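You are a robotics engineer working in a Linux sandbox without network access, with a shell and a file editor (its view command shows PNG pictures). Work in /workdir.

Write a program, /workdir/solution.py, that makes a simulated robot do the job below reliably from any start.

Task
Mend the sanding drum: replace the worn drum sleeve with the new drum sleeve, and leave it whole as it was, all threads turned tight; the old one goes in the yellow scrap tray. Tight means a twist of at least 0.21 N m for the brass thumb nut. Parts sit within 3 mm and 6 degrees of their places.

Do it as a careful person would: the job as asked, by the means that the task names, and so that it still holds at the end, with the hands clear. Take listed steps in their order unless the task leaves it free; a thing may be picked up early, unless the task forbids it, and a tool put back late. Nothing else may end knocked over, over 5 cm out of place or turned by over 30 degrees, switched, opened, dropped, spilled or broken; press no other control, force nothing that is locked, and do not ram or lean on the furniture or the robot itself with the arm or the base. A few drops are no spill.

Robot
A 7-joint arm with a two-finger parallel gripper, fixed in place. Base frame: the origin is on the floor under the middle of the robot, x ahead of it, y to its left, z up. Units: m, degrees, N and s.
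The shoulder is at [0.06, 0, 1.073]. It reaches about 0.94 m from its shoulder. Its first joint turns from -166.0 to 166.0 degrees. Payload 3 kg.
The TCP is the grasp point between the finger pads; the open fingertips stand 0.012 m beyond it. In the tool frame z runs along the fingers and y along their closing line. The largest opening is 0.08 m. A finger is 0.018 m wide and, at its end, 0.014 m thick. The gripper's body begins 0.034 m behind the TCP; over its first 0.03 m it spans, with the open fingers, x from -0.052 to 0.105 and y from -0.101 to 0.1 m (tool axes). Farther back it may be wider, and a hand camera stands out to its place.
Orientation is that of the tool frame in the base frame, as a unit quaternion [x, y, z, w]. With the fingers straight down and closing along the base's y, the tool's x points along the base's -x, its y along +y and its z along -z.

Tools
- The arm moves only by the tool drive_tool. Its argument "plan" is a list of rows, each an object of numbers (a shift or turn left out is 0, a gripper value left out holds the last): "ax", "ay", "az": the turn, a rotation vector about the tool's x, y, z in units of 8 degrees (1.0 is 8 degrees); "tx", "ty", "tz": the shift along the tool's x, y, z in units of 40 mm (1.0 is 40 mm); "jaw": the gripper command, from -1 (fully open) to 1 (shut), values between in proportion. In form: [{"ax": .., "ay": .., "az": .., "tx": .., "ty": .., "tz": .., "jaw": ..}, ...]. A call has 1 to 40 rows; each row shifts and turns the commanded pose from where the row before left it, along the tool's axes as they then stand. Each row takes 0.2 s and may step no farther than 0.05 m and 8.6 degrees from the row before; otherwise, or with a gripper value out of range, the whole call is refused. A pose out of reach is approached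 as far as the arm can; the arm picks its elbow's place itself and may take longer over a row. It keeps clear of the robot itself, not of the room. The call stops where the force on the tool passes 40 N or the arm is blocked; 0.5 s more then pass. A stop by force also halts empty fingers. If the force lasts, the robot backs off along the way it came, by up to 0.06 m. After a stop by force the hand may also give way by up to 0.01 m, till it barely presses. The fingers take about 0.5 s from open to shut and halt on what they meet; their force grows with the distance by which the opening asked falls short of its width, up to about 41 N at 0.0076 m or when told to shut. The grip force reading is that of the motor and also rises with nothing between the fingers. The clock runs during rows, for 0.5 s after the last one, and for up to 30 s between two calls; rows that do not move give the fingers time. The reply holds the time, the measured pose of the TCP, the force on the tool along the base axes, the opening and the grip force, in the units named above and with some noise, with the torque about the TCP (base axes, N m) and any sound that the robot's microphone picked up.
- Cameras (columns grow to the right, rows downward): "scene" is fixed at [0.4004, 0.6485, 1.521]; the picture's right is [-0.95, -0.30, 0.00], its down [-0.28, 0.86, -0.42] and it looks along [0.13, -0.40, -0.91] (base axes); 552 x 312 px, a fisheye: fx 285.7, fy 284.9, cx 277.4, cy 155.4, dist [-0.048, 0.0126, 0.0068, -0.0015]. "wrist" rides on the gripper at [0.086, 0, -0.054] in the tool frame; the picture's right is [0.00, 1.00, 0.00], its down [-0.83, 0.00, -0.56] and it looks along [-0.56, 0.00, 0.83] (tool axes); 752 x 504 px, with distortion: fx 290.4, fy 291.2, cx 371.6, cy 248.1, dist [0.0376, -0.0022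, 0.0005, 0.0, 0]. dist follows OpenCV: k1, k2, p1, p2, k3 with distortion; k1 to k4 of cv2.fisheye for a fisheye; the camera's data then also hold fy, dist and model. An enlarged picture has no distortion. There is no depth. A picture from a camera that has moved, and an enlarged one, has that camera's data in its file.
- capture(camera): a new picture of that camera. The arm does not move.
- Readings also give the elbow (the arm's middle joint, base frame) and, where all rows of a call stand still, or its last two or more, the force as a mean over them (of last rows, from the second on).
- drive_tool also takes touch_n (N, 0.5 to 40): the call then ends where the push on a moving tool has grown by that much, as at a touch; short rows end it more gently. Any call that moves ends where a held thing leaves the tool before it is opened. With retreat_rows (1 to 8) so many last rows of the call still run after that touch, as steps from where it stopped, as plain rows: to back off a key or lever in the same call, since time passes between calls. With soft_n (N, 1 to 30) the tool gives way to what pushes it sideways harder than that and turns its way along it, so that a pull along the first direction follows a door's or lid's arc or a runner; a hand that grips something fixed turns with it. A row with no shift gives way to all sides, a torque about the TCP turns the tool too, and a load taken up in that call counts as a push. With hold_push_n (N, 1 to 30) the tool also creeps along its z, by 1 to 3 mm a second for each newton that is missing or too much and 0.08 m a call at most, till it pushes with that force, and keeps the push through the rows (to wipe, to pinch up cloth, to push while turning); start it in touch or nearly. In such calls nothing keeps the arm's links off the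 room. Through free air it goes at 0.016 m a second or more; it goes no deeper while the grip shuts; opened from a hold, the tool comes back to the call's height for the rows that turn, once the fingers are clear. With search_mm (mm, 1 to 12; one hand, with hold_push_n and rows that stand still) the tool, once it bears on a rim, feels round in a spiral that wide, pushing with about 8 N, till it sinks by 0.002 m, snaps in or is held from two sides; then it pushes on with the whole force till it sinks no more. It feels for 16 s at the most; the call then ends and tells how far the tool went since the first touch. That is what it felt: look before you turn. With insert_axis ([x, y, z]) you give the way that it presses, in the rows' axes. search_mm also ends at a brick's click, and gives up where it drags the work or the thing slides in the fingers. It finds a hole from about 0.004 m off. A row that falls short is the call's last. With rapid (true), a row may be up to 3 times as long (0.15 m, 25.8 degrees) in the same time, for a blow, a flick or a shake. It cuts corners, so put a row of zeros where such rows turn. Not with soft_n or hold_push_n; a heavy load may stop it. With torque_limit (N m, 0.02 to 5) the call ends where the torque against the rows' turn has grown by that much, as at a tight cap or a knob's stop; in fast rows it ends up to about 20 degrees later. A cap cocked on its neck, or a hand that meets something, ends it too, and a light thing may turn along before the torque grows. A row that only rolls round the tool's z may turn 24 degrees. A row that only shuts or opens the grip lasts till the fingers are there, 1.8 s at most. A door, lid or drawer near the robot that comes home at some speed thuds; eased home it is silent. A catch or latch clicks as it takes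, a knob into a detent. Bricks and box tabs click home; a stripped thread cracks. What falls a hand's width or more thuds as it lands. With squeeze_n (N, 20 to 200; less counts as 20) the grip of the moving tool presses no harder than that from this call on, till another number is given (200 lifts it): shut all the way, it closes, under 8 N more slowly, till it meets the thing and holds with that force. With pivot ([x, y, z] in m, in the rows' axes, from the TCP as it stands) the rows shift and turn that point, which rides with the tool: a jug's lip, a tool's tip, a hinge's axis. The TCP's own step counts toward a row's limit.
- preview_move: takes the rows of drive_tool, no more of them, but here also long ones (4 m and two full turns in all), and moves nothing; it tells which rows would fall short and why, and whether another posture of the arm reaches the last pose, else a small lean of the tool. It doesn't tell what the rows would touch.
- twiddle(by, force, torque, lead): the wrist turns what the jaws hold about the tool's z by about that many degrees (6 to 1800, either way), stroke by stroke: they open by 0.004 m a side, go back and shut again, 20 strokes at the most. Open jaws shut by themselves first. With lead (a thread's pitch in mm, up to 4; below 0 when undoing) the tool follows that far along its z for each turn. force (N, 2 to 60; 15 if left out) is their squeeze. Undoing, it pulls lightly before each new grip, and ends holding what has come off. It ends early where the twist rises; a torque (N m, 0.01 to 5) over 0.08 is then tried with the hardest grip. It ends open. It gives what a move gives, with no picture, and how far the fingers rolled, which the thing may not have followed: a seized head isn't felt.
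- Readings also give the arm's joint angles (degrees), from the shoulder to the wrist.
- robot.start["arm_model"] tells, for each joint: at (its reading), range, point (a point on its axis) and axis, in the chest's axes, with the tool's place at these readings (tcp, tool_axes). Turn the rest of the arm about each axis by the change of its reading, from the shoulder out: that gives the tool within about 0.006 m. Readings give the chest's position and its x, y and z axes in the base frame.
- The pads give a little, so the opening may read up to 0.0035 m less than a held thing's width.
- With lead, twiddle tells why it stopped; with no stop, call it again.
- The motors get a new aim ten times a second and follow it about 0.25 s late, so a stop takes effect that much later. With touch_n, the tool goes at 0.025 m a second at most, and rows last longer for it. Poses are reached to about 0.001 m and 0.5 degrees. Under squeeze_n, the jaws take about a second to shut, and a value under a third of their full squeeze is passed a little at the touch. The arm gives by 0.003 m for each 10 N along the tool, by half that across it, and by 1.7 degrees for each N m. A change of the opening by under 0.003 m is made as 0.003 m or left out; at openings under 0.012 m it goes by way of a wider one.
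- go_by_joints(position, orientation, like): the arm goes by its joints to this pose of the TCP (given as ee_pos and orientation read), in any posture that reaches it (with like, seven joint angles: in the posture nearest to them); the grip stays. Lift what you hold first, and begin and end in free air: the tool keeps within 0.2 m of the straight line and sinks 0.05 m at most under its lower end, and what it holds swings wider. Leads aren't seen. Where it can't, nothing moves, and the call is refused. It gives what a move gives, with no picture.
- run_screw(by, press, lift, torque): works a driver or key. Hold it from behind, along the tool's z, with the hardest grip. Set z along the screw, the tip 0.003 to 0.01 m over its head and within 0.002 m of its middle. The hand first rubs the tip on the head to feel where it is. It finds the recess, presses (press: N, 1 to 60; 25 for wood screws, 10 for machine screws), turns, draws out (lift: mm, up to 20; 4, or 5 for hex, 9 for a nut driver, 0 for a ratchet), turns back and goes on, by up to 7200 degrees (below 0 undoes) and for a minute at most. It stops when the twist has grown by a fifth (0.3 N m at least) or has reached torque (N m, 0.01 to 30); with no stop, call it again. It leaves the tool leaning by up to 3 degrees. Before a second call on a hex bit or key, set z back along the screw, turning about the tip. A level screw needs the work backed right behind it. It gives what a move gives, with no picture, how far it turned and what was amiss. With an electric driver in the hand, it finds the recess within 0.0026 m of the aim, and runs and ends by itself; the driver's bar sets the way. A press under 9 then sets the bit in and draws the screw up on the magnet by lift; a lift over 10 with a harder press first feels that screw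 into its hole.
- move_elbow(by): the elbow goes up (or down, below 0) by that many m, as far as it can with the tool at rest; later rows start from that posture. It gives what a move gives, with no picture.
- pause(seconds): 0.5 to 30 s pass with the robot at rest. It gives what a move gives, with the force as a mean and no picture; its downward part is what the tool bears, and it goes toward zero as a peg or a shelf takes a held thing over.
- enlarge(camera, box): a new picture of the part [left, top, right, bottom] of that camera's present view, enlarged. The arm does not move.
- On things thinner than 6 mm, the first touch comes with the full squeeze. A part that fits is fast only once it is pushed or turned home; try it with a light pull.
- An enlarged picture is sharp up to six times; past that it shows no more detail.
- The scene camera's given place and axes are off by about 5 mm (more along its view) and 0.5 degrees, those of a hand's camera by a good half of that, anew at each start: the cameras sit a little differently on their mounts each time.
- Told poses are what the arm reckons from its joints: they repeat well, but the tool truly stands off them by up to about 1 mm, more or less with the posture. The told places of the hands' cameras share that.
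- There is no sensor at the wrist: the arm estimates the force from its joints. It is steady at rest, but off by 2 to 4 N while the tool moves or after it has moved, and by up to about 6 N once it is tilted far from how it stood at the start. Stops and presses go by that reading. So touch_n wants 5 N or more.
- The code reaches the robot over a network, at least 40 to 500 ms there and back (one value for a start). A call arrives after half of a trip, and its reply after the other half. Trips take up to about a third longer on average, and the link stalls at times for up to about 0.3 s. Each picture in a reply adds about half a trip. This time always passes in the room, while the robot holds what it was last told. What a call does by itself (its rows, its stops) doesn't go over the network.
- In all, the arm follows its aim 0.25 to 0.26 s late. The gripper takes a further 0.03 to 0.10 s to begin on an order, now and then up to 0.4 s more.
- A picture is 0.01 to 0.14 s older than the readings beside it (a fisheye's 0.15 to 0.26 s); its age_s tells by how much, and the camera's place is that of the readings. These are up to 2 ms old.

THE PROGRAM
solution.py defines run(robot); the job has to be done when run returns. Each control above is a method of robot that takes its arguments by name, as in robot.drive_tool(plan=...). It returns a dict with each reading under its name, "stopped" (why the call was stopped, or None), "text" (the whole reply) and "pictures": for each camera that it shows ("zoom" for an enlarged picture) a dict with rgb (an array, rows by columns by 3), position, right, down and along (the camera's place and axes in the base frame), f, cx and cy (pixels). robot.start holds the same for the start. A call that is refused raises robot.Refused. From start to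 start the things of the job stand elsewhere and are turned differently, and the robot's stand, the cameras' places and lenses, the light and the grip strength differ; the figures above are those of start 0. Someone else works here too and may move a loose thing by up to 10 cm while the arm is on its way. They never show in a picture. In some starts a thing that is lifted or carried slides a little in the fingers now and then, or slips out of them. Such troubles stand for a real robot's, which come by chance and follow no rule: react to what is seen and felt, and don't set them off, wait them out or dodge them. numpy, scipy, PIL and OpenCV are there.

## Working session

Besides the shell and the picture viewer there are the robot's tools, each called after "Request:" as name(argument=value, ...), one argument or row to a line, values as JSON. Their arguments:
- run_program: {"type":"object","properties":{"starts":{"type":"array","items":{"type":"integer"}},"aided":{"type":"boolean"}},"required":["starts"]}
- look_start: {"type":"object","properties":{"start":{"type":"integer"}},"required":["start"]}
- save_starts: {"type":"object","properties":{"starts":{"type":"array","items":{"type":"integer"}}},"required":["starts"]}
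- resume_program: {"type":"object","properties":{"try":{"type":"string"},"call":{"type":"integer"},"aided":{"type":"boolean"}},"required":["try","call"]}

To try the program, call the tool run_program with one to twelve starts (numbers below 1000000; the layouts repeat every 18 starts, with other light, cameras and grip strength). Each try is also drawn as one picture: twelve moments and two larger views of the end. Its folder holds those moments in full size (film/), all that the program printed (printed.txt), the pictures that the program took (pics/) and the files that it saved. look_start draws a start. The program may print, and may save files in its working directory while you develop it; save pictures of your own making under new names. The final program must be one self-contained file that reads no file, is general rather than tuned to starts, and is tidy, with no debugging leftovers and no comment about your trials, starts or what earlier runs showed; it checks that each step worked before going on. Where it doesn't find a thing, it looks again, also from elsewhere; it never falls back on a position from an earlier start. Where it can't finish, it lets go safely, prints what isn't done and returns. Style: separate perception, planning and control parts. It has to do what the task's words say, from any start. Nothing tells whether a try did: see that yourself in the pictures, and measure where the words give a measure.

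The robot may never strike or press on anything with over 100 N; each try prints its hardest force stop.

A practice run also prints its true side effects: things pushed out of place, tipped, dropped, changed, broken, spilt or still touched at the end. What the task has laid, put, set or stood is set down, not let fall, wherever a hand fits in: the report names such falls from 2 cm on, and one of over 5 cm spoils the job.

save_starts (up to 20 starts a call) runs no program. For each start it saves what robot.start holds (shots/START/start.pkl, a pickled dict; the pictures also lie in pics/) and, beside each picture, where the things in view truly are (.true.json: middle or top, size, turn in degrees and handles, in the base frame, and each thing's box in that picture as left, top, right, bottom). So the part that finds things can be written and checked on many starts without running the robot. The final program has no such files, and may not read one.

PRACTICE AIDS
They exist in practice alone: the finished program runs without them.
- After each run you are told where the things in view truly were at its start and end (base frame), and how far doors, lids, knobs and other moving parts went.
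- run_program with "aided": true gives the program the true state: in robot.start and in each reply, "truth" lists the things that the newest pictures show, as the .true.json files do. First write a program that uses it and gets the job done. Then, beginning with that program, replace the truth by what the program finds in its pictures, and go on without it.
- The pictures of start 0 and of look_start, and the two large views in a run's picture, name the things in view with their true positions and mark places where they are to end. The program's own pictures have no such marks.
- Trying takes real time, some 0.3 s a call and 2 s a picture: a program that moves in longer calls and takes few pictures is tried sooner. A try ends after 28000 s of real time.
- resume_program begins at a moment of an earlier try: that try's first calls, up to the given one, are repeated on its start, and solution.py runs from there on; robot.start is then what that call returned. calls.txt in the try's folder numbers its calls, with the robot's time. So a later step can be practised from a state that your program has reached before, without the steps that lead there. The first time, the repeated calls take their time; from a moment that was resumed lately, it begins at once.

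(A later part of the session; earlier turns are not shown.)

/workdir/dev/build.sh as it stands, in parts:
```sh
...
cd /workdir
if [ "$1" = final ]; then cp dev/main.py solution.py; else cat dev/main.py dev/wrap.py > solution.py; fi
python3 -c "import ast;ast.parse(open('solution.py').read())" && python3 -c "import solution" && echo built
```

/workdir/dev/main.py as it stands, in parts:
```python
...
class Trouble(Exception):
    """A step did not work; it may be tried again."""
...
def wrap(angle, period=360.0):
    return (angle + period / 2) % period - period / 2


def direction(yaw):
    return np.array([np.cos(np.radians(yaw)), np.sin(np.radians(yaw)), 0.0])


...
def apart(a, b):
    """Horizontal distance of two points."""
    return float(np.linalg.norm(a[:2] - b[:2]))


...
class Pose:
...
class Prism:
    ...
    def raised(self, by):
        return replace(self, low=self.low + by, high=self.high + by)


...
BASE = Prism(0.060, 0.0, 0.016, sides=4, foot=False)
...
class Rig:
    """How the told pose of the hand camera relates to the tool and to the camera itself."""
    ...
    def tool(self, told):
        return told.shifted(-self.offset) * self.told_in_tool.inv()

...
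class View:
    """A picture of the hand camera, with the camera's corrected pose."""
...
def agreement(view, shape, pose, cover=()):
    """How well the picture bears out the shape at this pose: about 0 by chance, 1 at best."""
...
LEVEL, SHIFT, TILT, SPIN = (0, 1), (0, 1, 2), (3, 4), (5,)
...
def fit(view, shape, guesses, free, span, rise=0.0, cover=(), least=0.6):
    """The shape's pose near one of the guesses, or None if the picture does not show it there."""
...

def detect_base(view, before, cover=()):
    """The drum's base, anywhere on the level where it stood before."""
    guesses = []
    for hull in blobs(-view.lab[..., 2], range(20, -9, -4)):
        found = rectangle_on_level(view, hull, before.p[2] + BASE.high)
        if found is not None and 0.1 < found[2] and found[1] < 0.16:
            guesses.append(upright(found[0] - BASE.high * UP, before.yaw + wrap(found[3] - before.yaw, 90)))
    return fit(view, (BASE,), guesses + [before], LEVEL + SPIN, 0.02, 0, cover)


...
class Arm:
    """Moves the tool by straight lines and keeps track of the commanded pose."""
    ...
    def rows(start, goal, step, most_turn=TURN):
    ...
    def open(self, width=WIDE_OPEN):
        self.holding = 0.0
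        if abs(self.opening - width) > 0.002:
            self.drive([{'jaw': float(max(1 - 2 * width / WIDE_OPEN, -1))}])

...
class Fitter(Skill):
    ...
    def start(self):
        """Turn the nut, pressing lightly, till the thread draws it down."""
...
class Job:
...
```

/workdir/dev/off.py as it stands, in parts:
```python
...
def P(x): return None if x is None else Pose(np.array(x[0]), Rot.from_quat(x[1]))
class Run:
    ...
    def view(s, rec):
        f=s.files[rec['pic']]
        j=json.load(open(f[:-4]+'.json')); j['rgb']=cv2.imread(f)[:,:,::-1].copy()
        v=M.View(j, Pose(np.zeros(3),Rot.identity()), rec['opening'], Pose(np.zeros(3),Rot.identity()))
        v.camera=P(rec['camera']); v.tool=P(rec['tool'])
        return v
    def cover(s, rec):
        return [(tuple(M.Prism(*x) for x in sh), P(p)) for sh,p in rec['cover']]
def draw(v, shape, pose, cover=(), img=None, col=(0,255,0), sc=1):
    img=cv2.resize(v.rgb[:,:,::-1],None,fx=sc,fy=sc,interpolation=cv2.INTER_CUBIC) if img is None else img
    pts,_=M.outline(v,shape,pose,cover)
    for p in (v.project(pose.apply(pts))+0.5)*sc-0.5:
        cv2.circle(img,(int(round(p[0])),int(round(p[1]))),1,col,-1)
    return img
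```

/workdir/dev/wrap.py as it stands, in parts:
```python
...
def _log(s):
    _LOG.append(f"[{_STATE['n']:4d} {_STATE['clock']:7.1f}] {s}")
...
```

```bash
cd /workdir && for s in 1 12; do echo == $s; grep -B8 -A48 "slipped" runs/020_start$s/log.txt | grep -v "enlarge\|preview" | cut -c1-170 | sed 's/lean.*F\[/F[/; s/Tz.* w / w /; s/j7 [-0-9]*//' | head -60; done
```

```text
== 1
[ 109   155.8] < grip = 0.02
[ 110   156.8]   drive n=2   -> [0.4276 0.5933 0.8978] yaw 48.0 F[2.1 3.9 0.1]  w 0.0322 g 38   
[ 110   156.8] > lift nut 
[ 111   158.0]   drive n=3 {'touch_n': 8}  -> [0.4276 0.5931 0.9113] yaw 47.9 F[0.8 -0.3 -2.6]  w 0.0322 g 38   
[ 111   158.0] > park 
[ 112   158.0] > set_down  62.91 1
[ 113   159.7]   drive n=15   -> [0.3814 0.5491 0.9312] yaw 53.4 F[0.3 0.2 -0.2]  w 0.0000 g 29  STOP row 4: the held thing left the tool; the command
[ 113   159.7] < set_down raised Trouble: the part has slipped out of the fingers
[ 113   159.7] < park raised Trouble: the part has slipped out of the fingers
[ 113   159.7] < remove_nut raised Trouble: the part has slipped out of the fingers
[ 113   159.7] > let_go 
[ 114   160.9]   drive n=1  jaw=-0.20 -> [0.3815 0.5493 0.9314] yaw 53.4 F[0.1 0.3 0.0]  w 0.0479 g 0   
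[ 115   161.7]   drive n=1   -> [0.3815 0.5493 0.9313] yaw 53.3 F[0.1 0.2 0.0]  w 0.0479 g 0   
[ 115   161.7] > remove_nut 
[ 115   161.7] > search nut
[ 116   163.3]   drive n=5   -> [0.3416 0.4800 0.9966] yaw 59.7 F[0.4 0.4 0.2]  w 0.0479 g 0   
[ 117   163.3]   capture pic#25 
[ 117   163.3] > see_base 
[ 117   163.3]     fit BASE [0.4287 0.5921 0.7567] yaw 44.3 tilt 0.0 q 0.85 err_mm [0.7 -1.9 0.2] true yaw -45.0 tilt 0 (0.2s)
[ 117   163.3] < see_base = True
[ 117   163.3]     fit NUT [0.2880 0.4036 0.7398] yaw 3.2 tilt 7.4 q 1.00 err_mm [-0.2 -1.7 -0.3] true yaw -42.0 tilt 0 (0.0s)
[ 117   163.3]     fit NUT None q 0.00 (0.1s)
[ 117   163.3]     fit NUT None q 0.00 (0.1s)
[ 117   163.3]     fit NUT None q 0.00 (0.0s)
[ 117   163.3]     fit NUT None q 0.00 (0.1s)
[ 117   163.3]     fit NUT [0.2907 0.7151 0.8346] yaw 2.4 tilt 44.7 q 0.86 err_mm [5.7 313.0 92.3] true yaw -42.0 tilt 0 (0.1s)
[ 117   163.3]     fit NUT None q 0.00 (0.1s)
[ 117   163.3]     fit NUT None q 0.00 (0.1s)
[ 117   163.3]     fit NUT None q 0.00 (0.1s)
[ 117   163.3]     fit NUT None q 0.00 (0.1s)
[ 117   163.3] > confirm nut 
[ 118   166.8]   drive n=7   -> [0.2886 0.4045 0.9351] yaw 25.5 F[1.5 0.0 0.2]  w 0.0479 g 0   
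[ 120   170.0]   drive n=12   -> [0.2889 0.4044 0.9351] yaw -264.7 F[0.4 0.1 0.2]  w 0.0479 g 0   
[ 121   170.0]     fit NUT [0.2888 0.4041 0.7402] yaw 3.3 tilt 0.3 q 0.94 err_mm [-0.2 -1.8 0.2] true yaw -42.0 tilt 0 (0.2s)
[ 121   170.0]     fit NUT [0.2893 0.4046 0.7404] yaw 3.2 tilt 0.0 q 0.93 err_mm [0.3 -1.4 0.4] true yaw -42.0 tilt 0 (0.2s)
[ 121   170.0]     fit NUT None q 0.00 (1.3s)
[ 121   170.0] < confirm = True
[ 121   170.0] > put_aside nut
[ 121   170.0] > remove_washer 
[ 121   170.0] > put_aside washer
[ 121   170.0] > pick washer 0
[ 121   170.0] > approach washer 0
[ 122   172.8]   drive n=1  jaw=-0.77 -> [0.2889 0.4044 0.9351] yaw -264.8 F[0.4 0.0 0.2]  w 0.0709 g 0   
[ 122   172.8] > choose_grip washer 0
[ 124   175.0]   drive n=7   -> [0.4282 0.5935 0.9257] yaw 58.0 F[0.3 0.2 -0.9]  w 0.0709 g 0   
[ 125   176.0]   drive n=2 {'touch_n': 8}  -> [0.4283 0.5933 0.9192] yaw 58.2 F[0.0 0.3 -0.1]  w 0.0709 g 0   
[ 125   176.0] > see washer
[ 126   176.0]     fit WASHER [0.4288 0.5927 0.8626] yaw 44.7 tilt 0.0 q 0.91 err_mm [0.8 -1.3 0.1] true yaw -45.0 tilt 0 (0.2s)
[ 126   176.0] < see = True
[ 127   177.2]   drive n=1   -> [0.4292 0.5924 0.9195] yaw 58.2 F[0.2 0.6 -0.4]  w 0.0709 g 0   
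[ 128   179.6]   drive n=9 {'touch_n': 6}  -> [0.4291 0.5926 0.8784] yaw 58.2 F[1.0 0.3 1.2]  w 0.0709 g 0   
[ 129   180.4]   drive n=1   -> [0.4291 0.5931 0.8757] yaw 58.2 F[0.4 0.1 1.6]  w 0.0709 g 0   
[ 130   182.0]   drive n=1 {'squeeze_n': 200} jaw=1.00 -> [0.4286 0.5933 0.8759] yaw 58.2 F[0.6 2.9 0.7]  w 0.0518 g 38   
[ 130   182.0] > lift washer 
== 12
[ 123   177.7] < grip = 0.07
[ 124   178.8]   drive n=2   -> [0.4294 0.6694 0.8985] yaw 50.9 F[-1.3 0.2 0.0]  w 0.0324 g 32   
[ 124   178.8] > lift nut 
[ 125   180.2]   drive n=3 {'touch_n': 8}  -> [0.4294 0.6689 0.9117] yaw 50.9 F[0.2 0.3 -2.8]  w 0.0324 g 32   
[ 125   180.2] > park 
[ 126   180.2] > set_down  65.99 1
[ 127   182.0]   drive n=15   -> [0.3761 0.6155 0.9315] yaw 57.1 F[0.2 -0.5 0.5]  w 0.0000 g 24  STOP row 5: the held thing left the tool; the comm
[ 127   182.0] < set_down raised Trouble: the part has slipped out of the fingers
[ 127   182.0] < park raised Trouble: the part has slipped out of the fingers
[ 127   182.0] < remove_nut raised Trouble: the part has slipped out of the fingers
[ 127   182.0] > let_go 
[ 128   183.3]   drive n=1  jaw=-0.20 -> [0.3766 0.6159 0.9313] yaw 57.1 F[0.7 -0.5 -0.4]  w 0.0480 g 0   
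[ 129   184.1]   drive n=1   -> [0.3766 0.6159 0.9314] yaw 57.1 F[0.6 -0.4 -0.5]  w 0.0480 g 0   
[ 129   184.1] > remove_nut 
[ 129   184.1] > search nut
[ 130   185.8]   drive n=5   -> [0.3392 0.5441 0.9969] yaw 62.7 F[-0.3 -0.2 -0.6]  w 0.0480 g 0   
[ 131   185.8]   capture pic#28 
[ 131   185.8] > see_base 
[ 131   185.8]     fit BASE [0.4289 0.6666 0.7573] yaw 44.8 tilt 0.0 q 0.87 err_mm [0.9 -1.4 0.8] true yaw -45.0 tilt 0 (0.1s)
[ 131   185.8] < see_base = True
[ 131   185.8]     fit NUT [0.2482 0.4902 0.7393] yaw -4.0 tilt 6.4 q 1.00 err_mm [-0.0 0.7 -0.7] true yaw -110.0 tilt 0 (0.0s)
[ 131   185.8]     fit NUT None q 0.00 (0.1s)
[ 131   185.8]     fit NUT None q 0.00 (0.1s)
[ 131   185.8]     fit NUT None q 0.00 (0.1s)
[ 131   185.8]     fit NUT None q 0.00 (0.1s)
[ 131   185.8]     fit NUT None q 0.00 (0.1s)
[ 131   185.8]     fit NUT None q 0.00 (0.1s)
[ 131   185.8]     fit NUT None q 0.00 (0.1s)
[ 131   185.8]     fit NUT [0.2481 0.4902 0.7391] yaw -2.3 tilt 6.5 q 1.00 err_mm [-0.1 0.8 -0.9] true yaw -110.0 tilt 0 (0.0s)
[ 131   185.8]     fit NUT None q 0.00 (0.1s)
[ 131   185.8] > confirm nut 
[ 132   189.3]   drive n=6   -> [0.2488 0.4895 0.9361] yaw 33.6 F[0.9 0.1 -1.2]  w 0.0480 g 0   
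[ 134   192.6]   drive n=12   -> [0.2487 0.4896 0.9364] yaw -255.9 F[-0.2 -0.4 -0.7]  w 0.0480 g 0   
[ 135   192.6]     fit NUT [0.2494 0.4890 0.7406] yaw -4.9 tilt 0.4 q 0.98 err_mm [0.4 0.1 0.6] true yaw -110.0 tilt 0 (0.2s)
[ 135   192.6]     fit NUT [0.2502 0.4890 0.7403] yaw -4.4 tilt 0.1 q 0.95 err_mm [1.1 -0.0 0.3] true yaw -110.0 tilt 0 (0.2s)
[ 135   192.6]     fit NUT None q 0.00 (1.3s)
[ 135   192.6] < confirm = True
[ 135   192.6] > put_aside nut
[ 135   192.6] > remove_washer 
[ 135   192.6] > put_aside washer
[ 135   192.6] > pick washer 0
[ 135   192.6] > approach washer 0
[ 136   195.4]   drive n=1  jaw=-0.77 -> [0.2488 0.4896 0.9364] yaw -256.0 F[-0.1 -0.3 -0.7]  w 0.0710 g 0   
[ 136   195.4] > choose_grip washer 0
[ 138   198.0]   drive n=8   -> [0.4293 0.6692 0.9255] yaw 61.1 F[0.7 -0.6 0.1]  w 0.0710 g 0   
[ 139   199.1]   drive n=2 {'touch_n': 8}  -> [0.4294 0.6691 0.9205] yaw 61.1 F[0.1 0.6 1.0]  w 0.0710 g 0   
[ 139   199.1] > see washer
[ 140   199.1]     fit WASHER [0.4299 0.6695 0.8628] yaw 44.8 tilt 0.0 q 0.89 err_mm [0.9 0.5 0.3] true yaw -46.0 tilt 0 (0.2s)
[ 140   199.1] < see = True
[ 141   200.4]   drive n=1   -> [0.4294 0.6692 0.9208] yaw 61.2 F[0.1 0.6 0.9]  w 0.0710 g 0   
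[ 142   202.8]   drive n=9 {'touch_n': 6}  -> [0.4298 0.6695 0.8791] yaw 61.2 F[0.5 -0.6 1.0]  w 0.0710 g 0   
[ 143   203.7]   drive n=1   -> [0.4297 0.6696 0.8757] yaw 61.2 F[0.5 -0.3 2.3]  w 0.0710 g 0   
[ 144   205.3]   drive n=1 {'squeeze_n': 200} jaw=1.00 -> [0.4297 0.6697 0.8758] yaw 61.2 F[-0.1 -0.4 2.4]  w 0.0519 g 31   
[ 144   205.3] > lift washer 
```

Request:
run_program(
  starts=[8,15,5,6,7,9,10,11],
  aided=true,
)

```text
start 8: the program ran to its end; ended at 532 s after 449 calls; force stops 0; side effects: none; picture: runs/022_start8/film.png
truly, at the start (base frame, m): new drum sleeve middle [0.586, -0.033, 0.794], turned -88.0 degrees; clamp washer middle [0.625, 0.07, 0.867], turned -90.0 degrees; brass thumb nut middle [0.625, 0.07, 0.88], turned -90.0 degrees; worn drum sleeve middle [0.625, 0.07, 0.825], turned -90.0 degrees; yellow scrap tray top [0.625, 0.285, 0.761], turned -90.0 degrees; yellow scrap tray middle [0.625, 0.285, 0.774], turned -90.0 degrees; sanding drum middle [0.625, 0.07, 0.821], turned -90.0 degrees; sanding drum kit board middle [0.625, 0.07, 0.748], turned -90.0 degrees
truly, at the end (base frame, m): new drum sleeve middle [0.626, 0.07, 0.825], turned -110.0 degrees; clamp washer middle [0.626, 0.071, 0.867], turned -95.0 degrees; brass thumb nut middle [0.625, 0.07, 0.88], turned -48.0 degrees; worn drum sleeve middle [0.626, 0.285, 0.798], turned -70.0 degrees; yellow scrap tray top [0.625, 0.285, 0.761], turned -90.0 degrees; sanding drum middle [0.625, 0.07, 0.821], turned -93.0 degrees; sanding drum kit board middle [0.625, 0.07, 0.748], turned -90.0 degrees; yellow scrap tray middle [0.625, 0.285, 0.774], turned -90.0 degrees
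find and measure the drum
find the tray and the new sleeve
take the nut off
take the washer off
put the worn sleeve in the scrap tray
fit the new sleeve
fit the washer
screw the nut on tight
check the result
Done: the new sleeve is on, the nut is tight and the worn sleeve is in the scrap tray.
calls 449 pics 107 clock 531.7

start 15: the program ran to its end; ended at 541 s after 359 calls; force stops 0; side effects: none; picture: runs/022_start15/film.png
truly, at the start (base frame, m): new drum sleeve middle [0.549, 0.561, 0.794], turned -163.0 degrees; clamp washer middle [0.463, 0.633, 0.867], turned -45.0 degrees; brass thumb nut middle [0.463, 0.633, 0.88], turned -45.0 degrees; worn drum sleeve middle [0.463, 0.633, 0.825], turned -45.0 degrees; yellow scrap tray top [0.311, 0.785, 0.761], turned -45.0 degrees; sanding drum middle [0.463, 0.633, 0.821], turned -45.0 degrees; sanding drum kit board middle [0.463, 0.633, 0.748], turned -45.0 degrees
truly, at the end (base frame, m): new drum sleeve middle [0.463, 0.632, 0.825], turned 161.0 degrees; clamp washer middle [0.464, 0.633, 0.867], turned -51.0 degrees; brass thumb nut middle [0.463, 0.633, 0.88], turned -1.0 degrees; worn drum sleeve middle [0.309, 0.782, 0.798], turned -30.0 degrees; yellow scrap tray top [0.311, 0.785, 0.761], turned -45.0 degrees; sanding drum middle [0.463, 0.633, 0.821], turned -45.0 degrees; sanding drum kit board middle [0.463, 0.633, 0.748], turned -45.0 degrees; yellow scrap tray middle [0.311, 0.785, 0.774], turned -45.0 degrees
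find and measure the drum
find the tray and the new sleeve
take the nut off
take the washer off
put the worn sleeve in the scrap tray
fit the new sleeve
fit the washer
screw the nut on tight
check the result
Done: the new sleeve is on, the nut is tight and the worn sleeve is in the scrap tray.
calls 359 pics 76 clock 540.5

start 5: the program ran to its end; ended at 534 s after 394 calls; force stops 0; side effects: none; picture: runs/022_start5/film.png
truly, at the start (base frame, m): new drum sleeve middle [0.561, 0.446, 0.794], turned -9.0 degrees; clamp washer middle [0.357, 0.598, 0.867], turned -45.0 degrees; brass thumb nut middle [0.357, 0.598, 0.88], turned -45.0 degrees; worn drum sleeve middle [0.357, 0.598, 0.825], turned -45.0 degrees; yellow scrap tray top [0.205, 0.75, 0.761], turned -45.0 degrees
truly, at the end (base frame, m): new drum sleeve middle [0.357, 0.596, 0.825], turned 12.0 degrees; clamp washer middle [0.358, 0.596, 0.867], turned -44.0 degrees; brass thumb nut middle [0.357, 0.597, 0.88], turned -5.0 degrees; worn drum sleeve middle [0.205, 0.75, 0.798], turned -29.0 degrees; yellow scrap tray top [0.205, 0.75, 0.761], turned -45.0 degrees; sanding drum middle [0.357, 0.597, 0.821], turned -45.0 degrees; sanding drum kit board middle [0.357, 0.598, 0.748], turned -45.0 degrees; yellow scrap tray middle [0.205, 0.75, 0.774], turned -45.0 degrees
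find and measure the drum
find the tray and the new sleeve
take the nut off
  trouble: the part has slipped out of the fingers
take the washer off
put the worn sleeve in the scrap tray
fit the new sleeve
  trouble: the part has slipped out of the fingers
fit the washer
screw the nut on tight
check the result
Done: the new sleeve is on, the nut is tight and the worn sleeve is in the scrap tray.
calls 394 pics 86 clock 533.9

start 6: the program ran to its end; ended at 541 s after 346 calls; force stops 0; side effects: none; picture: runs/022_start6/film.png
truly, at the start (base frame, m): new drum sleeve middle [0.613, 0.424, 0.794], turned -131.0 degrees; clamp washer middle [0.392, 0.562, 0.867], turned -45.0 degrees; brass thumb nut middle [0.392, 0.562, 0.88], turned -45.0 degrees; worn drum sleeve middle [0.392, 0.562, 0.825], turned -45.0 degrees; yellow scrap tray top [0.24, 0.714, 0.761], turned -45.0 degrees; sanding drum middle [0.392, 0.562, 0.821], turned -45.0 degrees
truly, at the end (base frame, m): new drum sleeve middle [0.392, 0.562, 0.825], turned -109.0 degrees; clamp washer middle [0.392, 0.563, 0.867], turned -49.0 degrees; brass thumb nut middle [0.392, 0.562, 0.88], turned -22.0 degrees; worn drum sleeve middle [0.239, 0.714, 0.798], turned -28.0 degrees; yellow scrap tray top [0.24, 0.714, 0.761], turned -45.0 degrees; sanding drum middle [0.392, 0.562, 0.821], turned -45.0 degrees; sanding drum kit board middle [0.392, 0.562, 0.748], turned -45.0 degrees; yellow scrap tray middle [0.24, 0.714, 0.774], turned -45.0 degrees
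find and measure the drum
find the tray and the new sleeve
take the nut off
take the washer off
put the worn sleeve in the scrap tray
fit the new sleeve
fit the washer
screw the nut on tight
check the result
Done: the new sleeve is on, the nut is tight and the worn sleeve is in the scrap tray.
calls 346 pics 75 clock 540.0

start 7: the program ran to its end; ended at 537 s after 368 calls; force stops 0; side effects: none; picture: runs/022_start7/film.png
truly, at the start (base frame, m): new drum sleeve middle [0.587, 0.46, 0.794], turned 82.0 degrees; clamp washer middle [0.499, 0.598, 0.867], turned -45.0 degrees; brass thumb nut middle [0.499, 0.598, 0.88], turned -45.0 degrees; worn drum sleeve middle [0.499, 0.598, 0.825], turned -45.0 degrees; yellow scrap tray top [0.346, 0.75, 0.761], turned -45.0 degrees; sanding drum middle [0.499, 0.598, 0.821], turned -45.0 degrees
truly, at the end (base frame, m): new drum sleeve middle [0.499, 0.598, 0.825], turned 94.0 degrees; clamp washer middle [0.499, 0.598, 0.867], turned -46.0 degrees; brass thumb nut middle [0.499, 0.598, 0.88], turned -3.0 degrees; worn drum sleeve middle [0.344, 0.746, 0.798], turned -29.0 degrees; yellow scrap tray top [0.346, 0.75, 0.761], turned -45.0 degrees; sanding drum middle [0.499, 0.598, 0.821], turned -45.0 degrees; sanding drum kit board middle [0.499, 0.598, 0.748], turned -45.0 degrees; yellow scrap tray middle [0.346, 0.75, 0.774], turned -45.0 degrees
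find and measure the drum
find the tray and the new sleeve
take the nut off
take the washer off
put the worn sleeve in the scrap tray
fit the new sleeve
fit the washer
screw the nut on tight
check the result
Done: the new sleeve is on, the nut is tight and the worn sleeve is in the scrap tray.
calls 368 pics 77 clock 536.5

start 9: the program ran to its end; ended at 518 s after 362 calls; force stops 0; side effects: none; picture: runs/022_start9/film.png
truly, at the start (base frame, m): new drum sleeve middle [0.614, 0.437, 0.794], turned 149.0 degrees; clamp washer middle [0.499, 0.597, 0.867], turned -45.0 degrees; brass thumb nut middle [0.499, 0.597, 0.88], turned -45.0 degrees; worn drum sleeve middle [0.499, 0.597, 0.825], turned -45.0 degrees; yellow scrap tray top [0.347, 0.749, 0.761], turned -45.0 degrees; sanding drum middle [0.499, 0.597, 0.821], turned -45.0 degrees
truly, at the end (base frame, m): new drum sleeve middle [0.499, 0.597, 0.825], turned 164.0 degrees; clamp washer middle [0.499, 0.598, 0.867], turned -45.0 degrees; brass thumb nut middle [0.499, 0.597, 0.88], turned -2.0 degrees; worn drum sleeve middle [0.345, 0.748, 0.798], turned -29.0 degrees; yellow scrap tray top [0.347, 0.75, 0.761], turned -45.0 degrees; sanding drum middle [0.499, 0.597, 0.821], turned -45.0 degrees; sanding drum kit board middle [0.499, 0.597, 0.748], turned -45.0 degrees; yellow scrap tray middle [0.347, 0.75, 0.774], turned -45.0 degrees
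find and measure the drum
find the tray and the new sleeve
take the nut off
take the washer off
put the worn sleeve in the scrap tray
fit the new sleeve
fit the washer
screw the nut on tight
check the result
Done: the new sleeve is on, the nut is tight and the worn sleeve is in the scrap tray.
calls 362 pics 78 clock 517.5

start 10: the program ran to its end; ended at 554 s after 441 calls; force stops 0; side effects: none; picture: runs/022_start10/film.png
truly, at the start (base frame, m): new drum sleeve middle [0.492, 0.469, 0.794], turned -68.0 degrees; clamp washer middle [0.393, 0.562, 0.867], turned -45.0 degrees; brass thumb nut middle [0.393, 0.562, 0.88], turned -45.0 degrees; worn drum sleeve middle [0.393, 0.562, 0.825], turned -45.0 degrees; yellow scrap tray top [0.241, 0.714, 0.761], turned -45.0 degrees; sanding drum middle [0.393, 0.562, 0.821], turned -45.0 degrees; sanding drum kit board middle [0.393, 0.562, 0.748], turned -45.0 degrees; yellow scrap tray middle [0.241, 0.714, 0.774], turned -45.0 degrees
truly, at the end (base frame, m): new drum sleeve middle [0.393, 0.562, 0.825], turned -69.0 degrees; clamp washer middle [0.393, 0.562, 0.867], turned -49.0 degrees; brass thumb nut middle [0.393, 0.562, 0.88], turned -2.0 degrees; worn drum sleeve middle [0.24, 0.714, 0.798], turned -28.0 degrees; yellow scrap tray top [0.241, 0.714, 0.761], turned -45.0 degrees; sanding drum middle [0.393, 0.562, 0.821], turned -45.0 degrees; sanding drum kit board middle [0.393, 0.562, 0.748], turned -45.0 degrees; yellow scrap tray middle [0.241, 0.714, 0.774], turned -45.0 degrees
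find and measure the drum
find the tray and the new sleeve
take the nut off
take the washer off
  trouble: the part has slipped out of the fingers
put the worn sleeve in the scrap tray
fit the new sleeve
  trouble: the part has slipped out of the fingers
fit the washer
screw the nut on tight
check the result
Done: the new sleeve is on, the nut is tight and the worn sleeve is in the scrap tray.
calls 441 pics 98 clock 554.0

start 11: the program ran to its end; ended at 59 s after 40 calls; force stops 0; side effects: none; picture: runs/022_start11/film.png
truly, at the start (base frame, m): new drum sleeve middle [0.693, 0.414, 0.794], turned 6.0 degrees; clamp washer middle [0.463, 0.562, 0.867], turned -45.0 degrees; brass thumb nut middle [0.463, 0.562, 0.88], turned -45.0 degrees; worn drum sleeve middle [0.463, 0.562, 0.825], turned -45.0 degrees; yellow scrap tray top [0.311, 0.714, 0.761], turned -45.0 degrees; sanding drum middle [0.463, 0.562, 0.821], turned -45.0 degrees; yellow scrap tray middle [0.311, 0.714, 0.774], turned -45.0 degrees
truly, at the end (base frame, m): new drum sleeve middle [0.693, 0.414, 0.794], turned 6.0 degrees; clamp washer middle [0.463, 0.562, 0.867], turned -45.0 degrees; brass thumb nut middle [0.463, 0.562, 0.88], turned -45.0 degrees; worn drum sleeve middle [0.463, 0.562, 0.825], turned -45.0 degrees; yellow scrap tray top [0.311, 0.714, 0.761], turned -45.0 degrees; sanding drum leaflet middle [0.62, 0.749, 0.873], turned -48.0 degrees; sanding drum middle [0.463, 0.562, 0.821], turned -45.0 degrees; sanding drum kit board middle [0.463, 0.562, 0.748], turned -45.0 degrees; yellow scrap tray middle [0.311, 0.714, 0.774], turned -45.0 degrees
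find and measure the drum
find the tray and the new sleeve
take the nut off
  trouble: the arm fell short of its goal
  trouble: the arm fell short of its goal
  trouble: the arm fell short of its goal
  trouble: the arm fell short of its goal
  trouble: the arm fell short of its goal
  trouble: the arm fell short of its goal
Not done: take the nut off; take the washer off; put the worn sleeve in the scrap tray; fit the new sleeve; fit the washer; screw the nut on tight; check the result.
calls 40 pics 9 clock 59.5
```

```bash
cd /workdir; awk '/> survey/{f=1} f' runs/022_start11/log.txt | cut -c1-210 | head -60; grep -h "rig " runs/022_*/log.txt | awk 'NR%2==0' | cut -c15-200; tail -22 runs/022_start11/calls.txt | cut -c1-300
```

```text
[  21    31.4] > survey 
[  22    33.6]   drive n=8   -> [0.3648 0.4250 1.0582] yaw 54.8 lean 0.0 F[-0.6 0.3 0.0] Tz 0.26 w 0.0801 g 0 j7 0  
[  23    33.6]   capture pic#7 
[  23    33.6] > see_tray 
[  23    33.6]     fit TRAY [0.3112 0.7148 0.7578] yaw -225.3 tilt 0.0 q 0.73 err_mm [0.2 0.8 1.3] true yaw -45.0 tilt 0 (0.1s)
[  23    33.6] < see_tray = True
[  23    33.6] > search new sleeve 
[  23    33.6] > see_base 
[  23    33.6]     fit BASE [0.9057 0.7750 0.7578] yaw 16.5 tilt 0.0 q 0.81 err_mm [442.7 213.0 1.3] true yaw -45.0 tilt 0 (0.2s)
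[  23    33.6] < see_base = True
[  23    33.6]     fit SLEEVE [0.6982 0.4128 0.7530] yaw 0.0 tilt 2.4 q 1.00 err_mm [6.7 -1.0 -4.1] true yaw 6.0 tilt 0 (0.0s)
[  23    33.6]     fit SLEEVE [0.7096 0.4142 0.7476] yaw 0.2 tilt 15.5 q 0.62 err_mm [6.8 -1.0 -10.7] true yaw 6.0 tilt 0 (0.1s)
[  23    33.6]     fit SLEEVE None q 0.00 (0.0s)
[  23    33.6]     fit SLEEVE None q 0.00 (0.0s)
[  23    33.6] > confirm new sleeve 
[  24    37.8]   drive n=11   -> [0.7002 0.4135 0.9384] yaw -1.9 lean 0.0 F[-1.2 0.8 0.8] Tz 0.14 w 0.0801 g 0 j7 30  
[  25    37.8]   enlarge pic#8 [264, 110, 479, 270]
[  26    40.9]   drive n=12   -> [0.7002 0.4144 0.9388] yaw 68.1 lean -0.2 F[-1.2 -0.5 1.2] Tz 0.12 w 0.0801 g 0 j7 -36  
[  27    40.9]   enlarge pic#9 [262, 110, 477, 270]
[  27    40.9]     fit SLEEVE [0.6937 0.4145 0.7581] yaw 0.0 tilt 0.3 q 0.99 err_mm [0.4 0.5 1.1] true yaw 6.0 tilt 0 (0.3s)
[  27    40.9]     fit SLEEVE [0.6930 0.4149 0.7582] yaw 0.0 tilt 0.2 q 1.00 err_mm [-0.1 0.8 1.2] true yaw 6.0 tilt 0 (0.3s)
[  27    40.9] < confirm = True
[  27    40.9] > remove_nut 
[  27    40.9] > undo 
[  27    40.9] > grip 1
[  28    42.7]   drive n=1  jaw=-0.20 -> [0.7002 0.4144 0.9387] yaw 68.0 lean -0.2 F[-1.0 -0.5 1.4] Tz 0.10 w 0.0479 g 0 j7 -36  
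[  29    46.2]   drive n=23   -> [0.6524 0.5431 0.9276] yaw -12.4 lean 0.3 F[-0.9 -0.4 0.4] Tz 0.06 w 0.0479 g 0 j7 52  
[  29    46.2] < grip raised Trouble: the arm fell short of its goal
[  29    46.2] < undo raised Trouble: the arm fell short of its goal
[  29    46.2] < remove_nut raised Trouble: the arm fell short of its goal
[  29    46.2] > let_go 
[  30    47.0]   drive n=1   -> [0.6524 0.5434 0.9280] yaw -12.3 lean 0.3 F[-0.3 -0.2 0.1] Tz 0.05 w 0.0479 g 0 j7 52  
[  30    47.0] > remove_nut 
[  30    47.0] > undo 
[  30    47.0] > grip 1
[  31    48.7]   drive n=12   -> [0.6537 0.5440 0.9261] yaw -12.3 lean -0.2 F[-0.7 0.6 0.0] Tz 0.15 w 0.0479 g 0 j7 52  
[  31    48.7] < grip raised Trouble: the arm fell short of its goal
[  31    48.7] < undo raised Trouble: the arm fell short of its goal
[  31    48.7] < remove_nut raised Trouble: the arm fell short of its goal
[  31    48.7] > let_go 
[  32    49.5]   drive n=1   -> [0.6538 0.5435 0.9273] yaw -12.3 lean -0.2 F[-0.9 0.6 0.5] Tz 0.09 w 0.0479 g 0 j7 52  
[  32    49.5] > remove_nut 
[  32    49.5] > undo 
[  32    49.5] > grip 1
[  33    51.1]   drive n=12   -> [0.6530 0.5434 0.9275] yaw -12.7 lean 0.2 F[-0.5 0.8 0.8] Tz 0.19 w 0.0479 g 0 j7 52  
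[  33    51.1] < grip raised Trouble: the arm fell short of its goal
[  33    51.1] < undo raised Trouble: the arm fell short of its goal
[  33    51.1] < remove_nut raised Trouble: the arm fell short of its goal
[  33    51.1] > let_go 
[  34    51.9]   drive n=1   -> [0.6528 0.5435 0.9271] yaw -12.7 lean 0.2 F[-0.8 0.4 0.8] Tz 0.20 w 0.0479 g 0 j7 52  
[  34    51.9] > remove_nut 
[  34    51.9] > undo 
[  34    51.9] > grip 1
[  35    53.5]   drive n=12   -> [0.6519 0.5424 0.9255] yaw -12.4 lean -0.1 F[-0.3 -1.0 1.1] Tz 0.17 w 0.0479 g 0 j7 51  
[  35    53.5] < grip raised Trouble: the arm fell short of its goal
[  35    53.5] < undo raised Trouble: the arm fell short of its goal
[  35    53.5] < remove_nut raised Trouble: the arm fell short of its goal
[  35    53.5] > let_go 
[  36    54.3]   drive n=1   -> [0.6520 0.5425 0.9268] yaw -12.4 lean -0.1 F[-0.7 -0.8 1.6] Tz 0.12 w 0.0479 g 0 j7 51  
[  36    54.3] > remove_nut 
     rig told [0.0862 0.0000 -0.0545] offset [-0.0003 -0.0013 0.0000] mount [0.0033 0.0005 0.0008] [-0.16 -0.07 -0.09] point [0.3934 0.5617 0.8885] misfit 0.00022
     rig told [0.0861 0.0003 -0.0544] offset [0.0008 -0.0004 0.0000] mount [0.0004 -0.0005 -0.0020] [-0.03 0.08 0.02] point [0.4630 0.5623 0.8888] misfit 0.00029
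     rig told [0.0862 0.0002 -0.0546] offset [0.0003 0.0011 0.0000] mount [0.0015 -0.0020 -0.0044] [0.13 0.20 0.11] point [0.4633 0.6328 0.8884] misfit 0.00023
     rig told [0.0863 -0.0001 -0.0543] offset [-0.0002 -0.0008 0.0000] mount [0.0010 0.0011 0.0072] [-0.27 -0.15 -0.17] point [0.3569 0.5973 0.8884] misfit 0.00017
     rig told [0.0863 0.0001 -0.0543] offset [-0.0001 0.0009 0.0000] mount [-0.0038 0.0014 0.0009] [-0.03 -0.25 -0.08] point [0.3922 0.5618 0.8878] misfit 0.00022
     rig told [0.0862 -0.0001 -0.0543] offset [-0.0001 -0.0011 0.0000] mount [-0.0036 -0.0027 0.0022] [0.23 0.03 0.07] point [0.4979 0.5978 0.8880] misfit 0.00025
     rig told [0.0862 0.0001 -0.0545] offset [-0.0007 -0.0011 0.0000] mount [0.0008 0.0014 -0.0045] [-0.26 -0.12 -0.09] point [0.6252 0.0701 0.8884] misfit 0.00017
     rig told [0.0861 0.0001 -0.0546] offset [-0.0011 -0.0001 0.0000] mount [-0.0006 0.0019 0.0076] [0.03 -0.12 0.00] point [0.4981 0.5978 0.8880] misfit 0.00026
19 29.2 s drive_tool
20 30.2 s drive_tool
21 31.4 s drive_tool
22 33.6 s drive_tool
23 33.6 s capture
24 37.8 s drive_tool
25 37.9 s enlarge
26 40.9 s drive_tool
27 41.0 s enlarge
28 42.7 s drive_tool
29 46.2 s drive_tool
30 47.0 s drive_tool
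31 48.7 s drive_tool
32 49.5 s drive_tool
33 51.1 s drive_tool
34 51.9 s drive_tool
35 53.5 s drive_tool
36 54.3 s drive_tool
37 56.0 s drive_tool
38 56.8 s drive_tool
39 58.7 s drive_tool
40 59.5 s drive_tool
```

```bash
cd /workdir && ls runs/022_start11/pics | head -30; cat dev/off.py
```

```text
000_scene.json
000_scene.png
000_wrist.json
000_wrist.png
001_wrist.json
001_wrist.png
003_wrist.json
003_wrist.png
007_zoom.json
007_zoom.png
010_zoom.json
010_zoom.png
014_zoom.json
014_zoom.png
018_zoom.json
018_zoom.png
028_wrist.json
028_wrist.png
031_zoom.json
031_zoom.png
033_zoom.json
033_zoom.png
import sys, glob, json, pickle, importlib.util
import numpy as np, cv2
sys.path.insert(0,'/workdir/dev')
import main as M
from main import Pose, Rot, UP
def P(x): return None if x is None else Pose(np.array(x[0]), Rot.from_quat(x[1]))
class Run:
    def __init__(s, d):
        s.d=d; s.fits=pickle.load(open(d+'/fits.pkl','rb'))
        fs=sorted(glob.glob(d+'/pics/*.png'), key=lambda f:(int(f.split('/')[-1].split('_')[0]), f))
        s.files=[f for f in fs if 'scene' not in f]
    def view(s, rec):
        f=s.files[rec['pic']]
        j=json.load(open(f[:-4]+'.json')); j['rgb']=cv2.imread(f)[:,:,::-1].copy()
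        v=M.View(j, Pose(np.zeros(3),Rot.identity()), rec['opening'], Pose(np.zeros(3),Rot.identity()))
        v.camera=P(rec['camera']); v.tool=P(rec['tool'])
        return v
    def cover(s, rec):
        return [(tuple(M.Prism(*x) for x in sh), P(p)) for sh,p in rec['cover']]
def draw(v, shape, pose, cover=(), img=None, col=(0,255,0), sc=1):
    img=cv2.resize(v.rgb[:,:,::-1],None,fx=sc,fy=sc,interpolation=cv2.INTER_CUBIC) if img is None else img
    pts,_=M.outline(v,shape,pose,cover)
    for p in (v.project(pose.apply(pts))+0.5)*sc-0.5:
        cv2.circle(img,(int(round(p[0])),int(round(p[1]))),1,col,-1)
    return img
```

```bash
cd /workdir && python3 - <<'EOF'
s = open('dev/off.py').read()
s = s.replace("v=M.View(j, Pose(np.zeros(3),Rot.identity()), rec['opening'], Pose(np.zeros(3),Rot.identity()))", "I=Pose(np.zeros(3),Rot.identity()); v=M.View(j, M.Rig(I, I, np.zeros(3)), rec['opening'])")
open('dev/off.py','w').write(s)
EOF
cat > dev/t1.py <<'EOF'
from off import *
r = Run('runs/022_start11')
rec = [f for f in r.fits if f['tag'] == 'BASE'][0]
v = r.view(rec)
img = draw(v, (M.BASE,), P(rec['result']), r.cover(rec), sc=2)
for g in rec['guesses']:
    print(P(g).p)
cv2.imwrite('work/t1.png', img)
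EOF
python3 dev/t1.py
```

```text
[0.63534558 1.10359764 0.7578    ]
[0.76845354 0.93922311 0.7578    ]
[0.46271545 0.5585382  0.7578    ]
[0.77354705 0.94345719 0.7578    ]
[0.90397531 0.78442514 0.7578    ]
[0.46297956 0.56233458 0.7578    ]
```

View /workdir/work/t1.png

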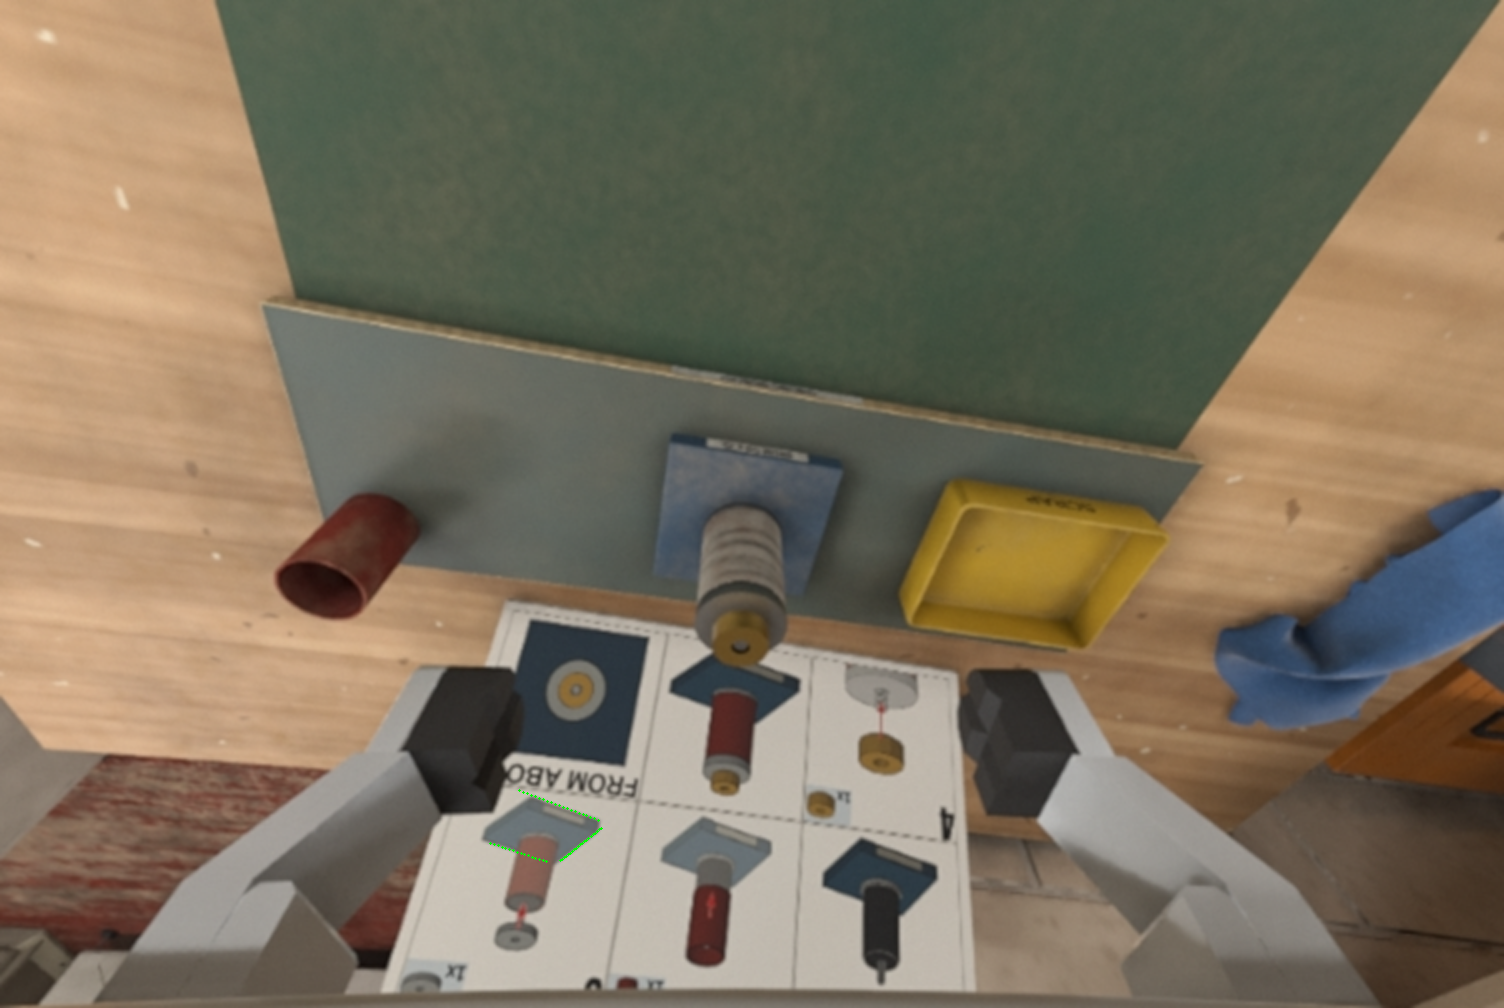

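```bash
cd /workdir && cat > dev/t2.py <<'EOF'
from off import *
from dataclasses import replace
import collections
res = collections.defaultdict(list)
for d in sorted(glob.glob('runs/022_start*')):
    r = Run(d)
    nuts = [(i, P(f['result']).p) for i, f in enumerate(r.fits) if f['tag'] == 'NUT' and f['result'] is not None and f['span'] == 0.003]
    for i, f in enumerate(r.fits):
        if f['tag'] != 'DRUM' or not nuts: continue
        ref = min(nuts, key=lambda n: abs(n[0] - i))[1]
        g = P(f['guesses'][0]); cover = r.cover(f)
        on = [(s, p) for s, p in cover if M.apart(p.p, g.p) < 0.004 and p.p[2] - g.p[2] < 0.126]
        off = [c for c in cover if not any(c is o for o in on)]
        on = [c for c in cover if M.apart(c[1].p, g.p) < 0.004 and c[1].p[2] - g.p[2] < 0.126]
        off = [c for c in cover if not (M.apart(c[1].p, g.p) < 0.004 and c[1].p[2] - g.p[2] < 0.126)]
        key = (len(on), 'held' if any(M.apart(p.p, g.p) < 0.01 for s, p in off) else '')
        if len(res[key]) > 25 and len(on) == 3: continue
        v = r.view(f)
        shape = M.DRUM + tuple(replace(pr.raised(p.p[2] - g.p[2]), sides=0) for s, p in on for pr in s)
        b = M.fit(v, shape, [g], M.LEVEL + M.SPIN, 0.006, 0, off, least=0.3)
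        a = P(f['result'])
        if a is None or b is None: print(d, i, key, a, b); continue
        look = M.direction(v.tool.yaw); side = M.direction(v.tool.yaw + 90)
        res[key].append([(a.p - ref) @ look * 1000, (a.p - ref) @ side * 1000, f['q'], (b.p - ref) @ look * 1000, (b.p - ref) @ side * 1000, M.agreement(v, shape, b, off), M.wrap(a.yaw - b.yaw)])
np.set_printoptions(precision=2, suppress=True)
for k, x in sorted(res.items()):
    x = np.array(x); print(k, len(x), 'mean', x.mean(0), 'sd', x.std(0), 'minq', x[:, [2, 5]].min(0))
EOF
python3 dev/t2.py
```

```text
(0, 'held') 7 mean [-0.41 -0.21  0.9  -0.4  -0.21  0.9   0.08] sd [0.39 0.57 0.02 0.39 0.57 0.02 0.19] minq [0.86 0.86]
(1, '') 7 mean [ 0.27 -0.01  0.73 -0.57 -0.07  0.77 -0.08] sd [0.22 0.34 0.04 0.39 0.28 0.05 0.81] minq [0.68 0.71]
(1, 'held') 7 mean [ 0.49 -0.09  0.92 -0.31 -0.06  0.9   0.29] sd [0.35 0.34 0.07 0.34 0.39 0.03 0.43] minq [0.76 0.85]
(2, '') 7 mean [ 0.23 -0.11  0.65  0.33 -0.18  0.74  0.29] sd [0.31 0.19 0.05 0.26 0.41 0.09 0.56] minq [0.57 0.6 ]
(2, 'held') 7 mean [ 0.26 -0.11  0.82  0.19 -0.17  0.83  0.14] sd [0.34 0.18 0.04 0.19 0.39 0.06 0.25] minq [0.75 0.73]
(3, '') 26 mean [ 0.45  0.07  0.85 -0.14 -0.2   0.74  0.59] sd [0.56 0.43 0.11 0.5  0.24 0.03 0.8 ] minq [0.58 0.69]
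```

```bash
cd /workdir && python3 - <<'EOF'
s = open('dev/main.py').read()
def rep(a, b, n=1):
    global s
    assert s.count(a) == n, (a, s.count(a))
    s = s.replace(a, b)
rep('''def detect_base(view, before, cover=()):
    """The drum's base, anywhere on the level where it stood before."""''', '''def detect_base(view, before, cover=()):
    """The drum's base, within a hand's width of where it stood before."""''')
rep("if found is not None and 0.1 < found[2] and found[1] < 0.16:", "if found is not None and 0.1 < found[2] and found[1] < 0.16 and apart(found[0], before.p) < 0.14:")
rep("return fit(view, (BASE,), guesses + [before], LEVEL + SPIN, 0.02, 0, cover)", "return fit(view, (BASE,), [before] + guesses, LEVEL + SPIN, 0.02, 0, cover)")
open('dev/main.py', 'w').write(s)
EOF
cat > dev/drop.py <<'EOF'


# ---------------------------------------------------------------- DEV: deliberate drops
_DROP = {'left': 5, 'job': None, 'rng': None, 'per': {}}
_init0 = Job.__init__
def _init(self, robot):
    _init0(self, robot)
    _DROP['job'] = self
    _DROP['rng'] = np.random.default_rng(int(abs(robot.start['pictures']['wrist']['cx']) * 1e4) + _SEED)
Job.__init__ = _init
_drive0 = Arm.drive
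def _drive(self, rows, **options):
    job, rng = _DROP['job'], _DROP['rng']
    part = job.scene.held
    if part and self.holding and _DROP['left'] and len(rows) >= 4 and 'search_mm' not in options and _DROP['per'].get(part.name, 0) < 2:
        if rng.random() < (0.12 if options else 0.45):
            _DROP['left'] -= 1
            _DROP['per'][part.name] = _DROP['per'].get(part.name, 0) + 1
            k = int(rng.integers(1, min(len(rows), 40) - 1))
            plan = [dict(r) for r in rows[:k + 2]]
            plan[k]['jaw'] = float(max(1 - 2 * (part.width + 0.02) / 0.08, -1))
            _log(f'DROP {part.name} at row {k} of {len(rows)}')
            print(f'  DROP {part.name} at row {k} of {len(rows)}')
            self.reading = self.robot.drive_tool(plan=plan, **options)
            self.aim = self.pose
            self.holding = 0.0
            raise Trouble('the part has slipped out of the fingers')
    return _drive0(self, rows, **options)
Arm.drive = _drive
_SEED = 0
EOF
cat dev/main.py dev/wrap.py dev/drop.py > solution.py; python3 -c "import solution"
```

```text
(no output)
```

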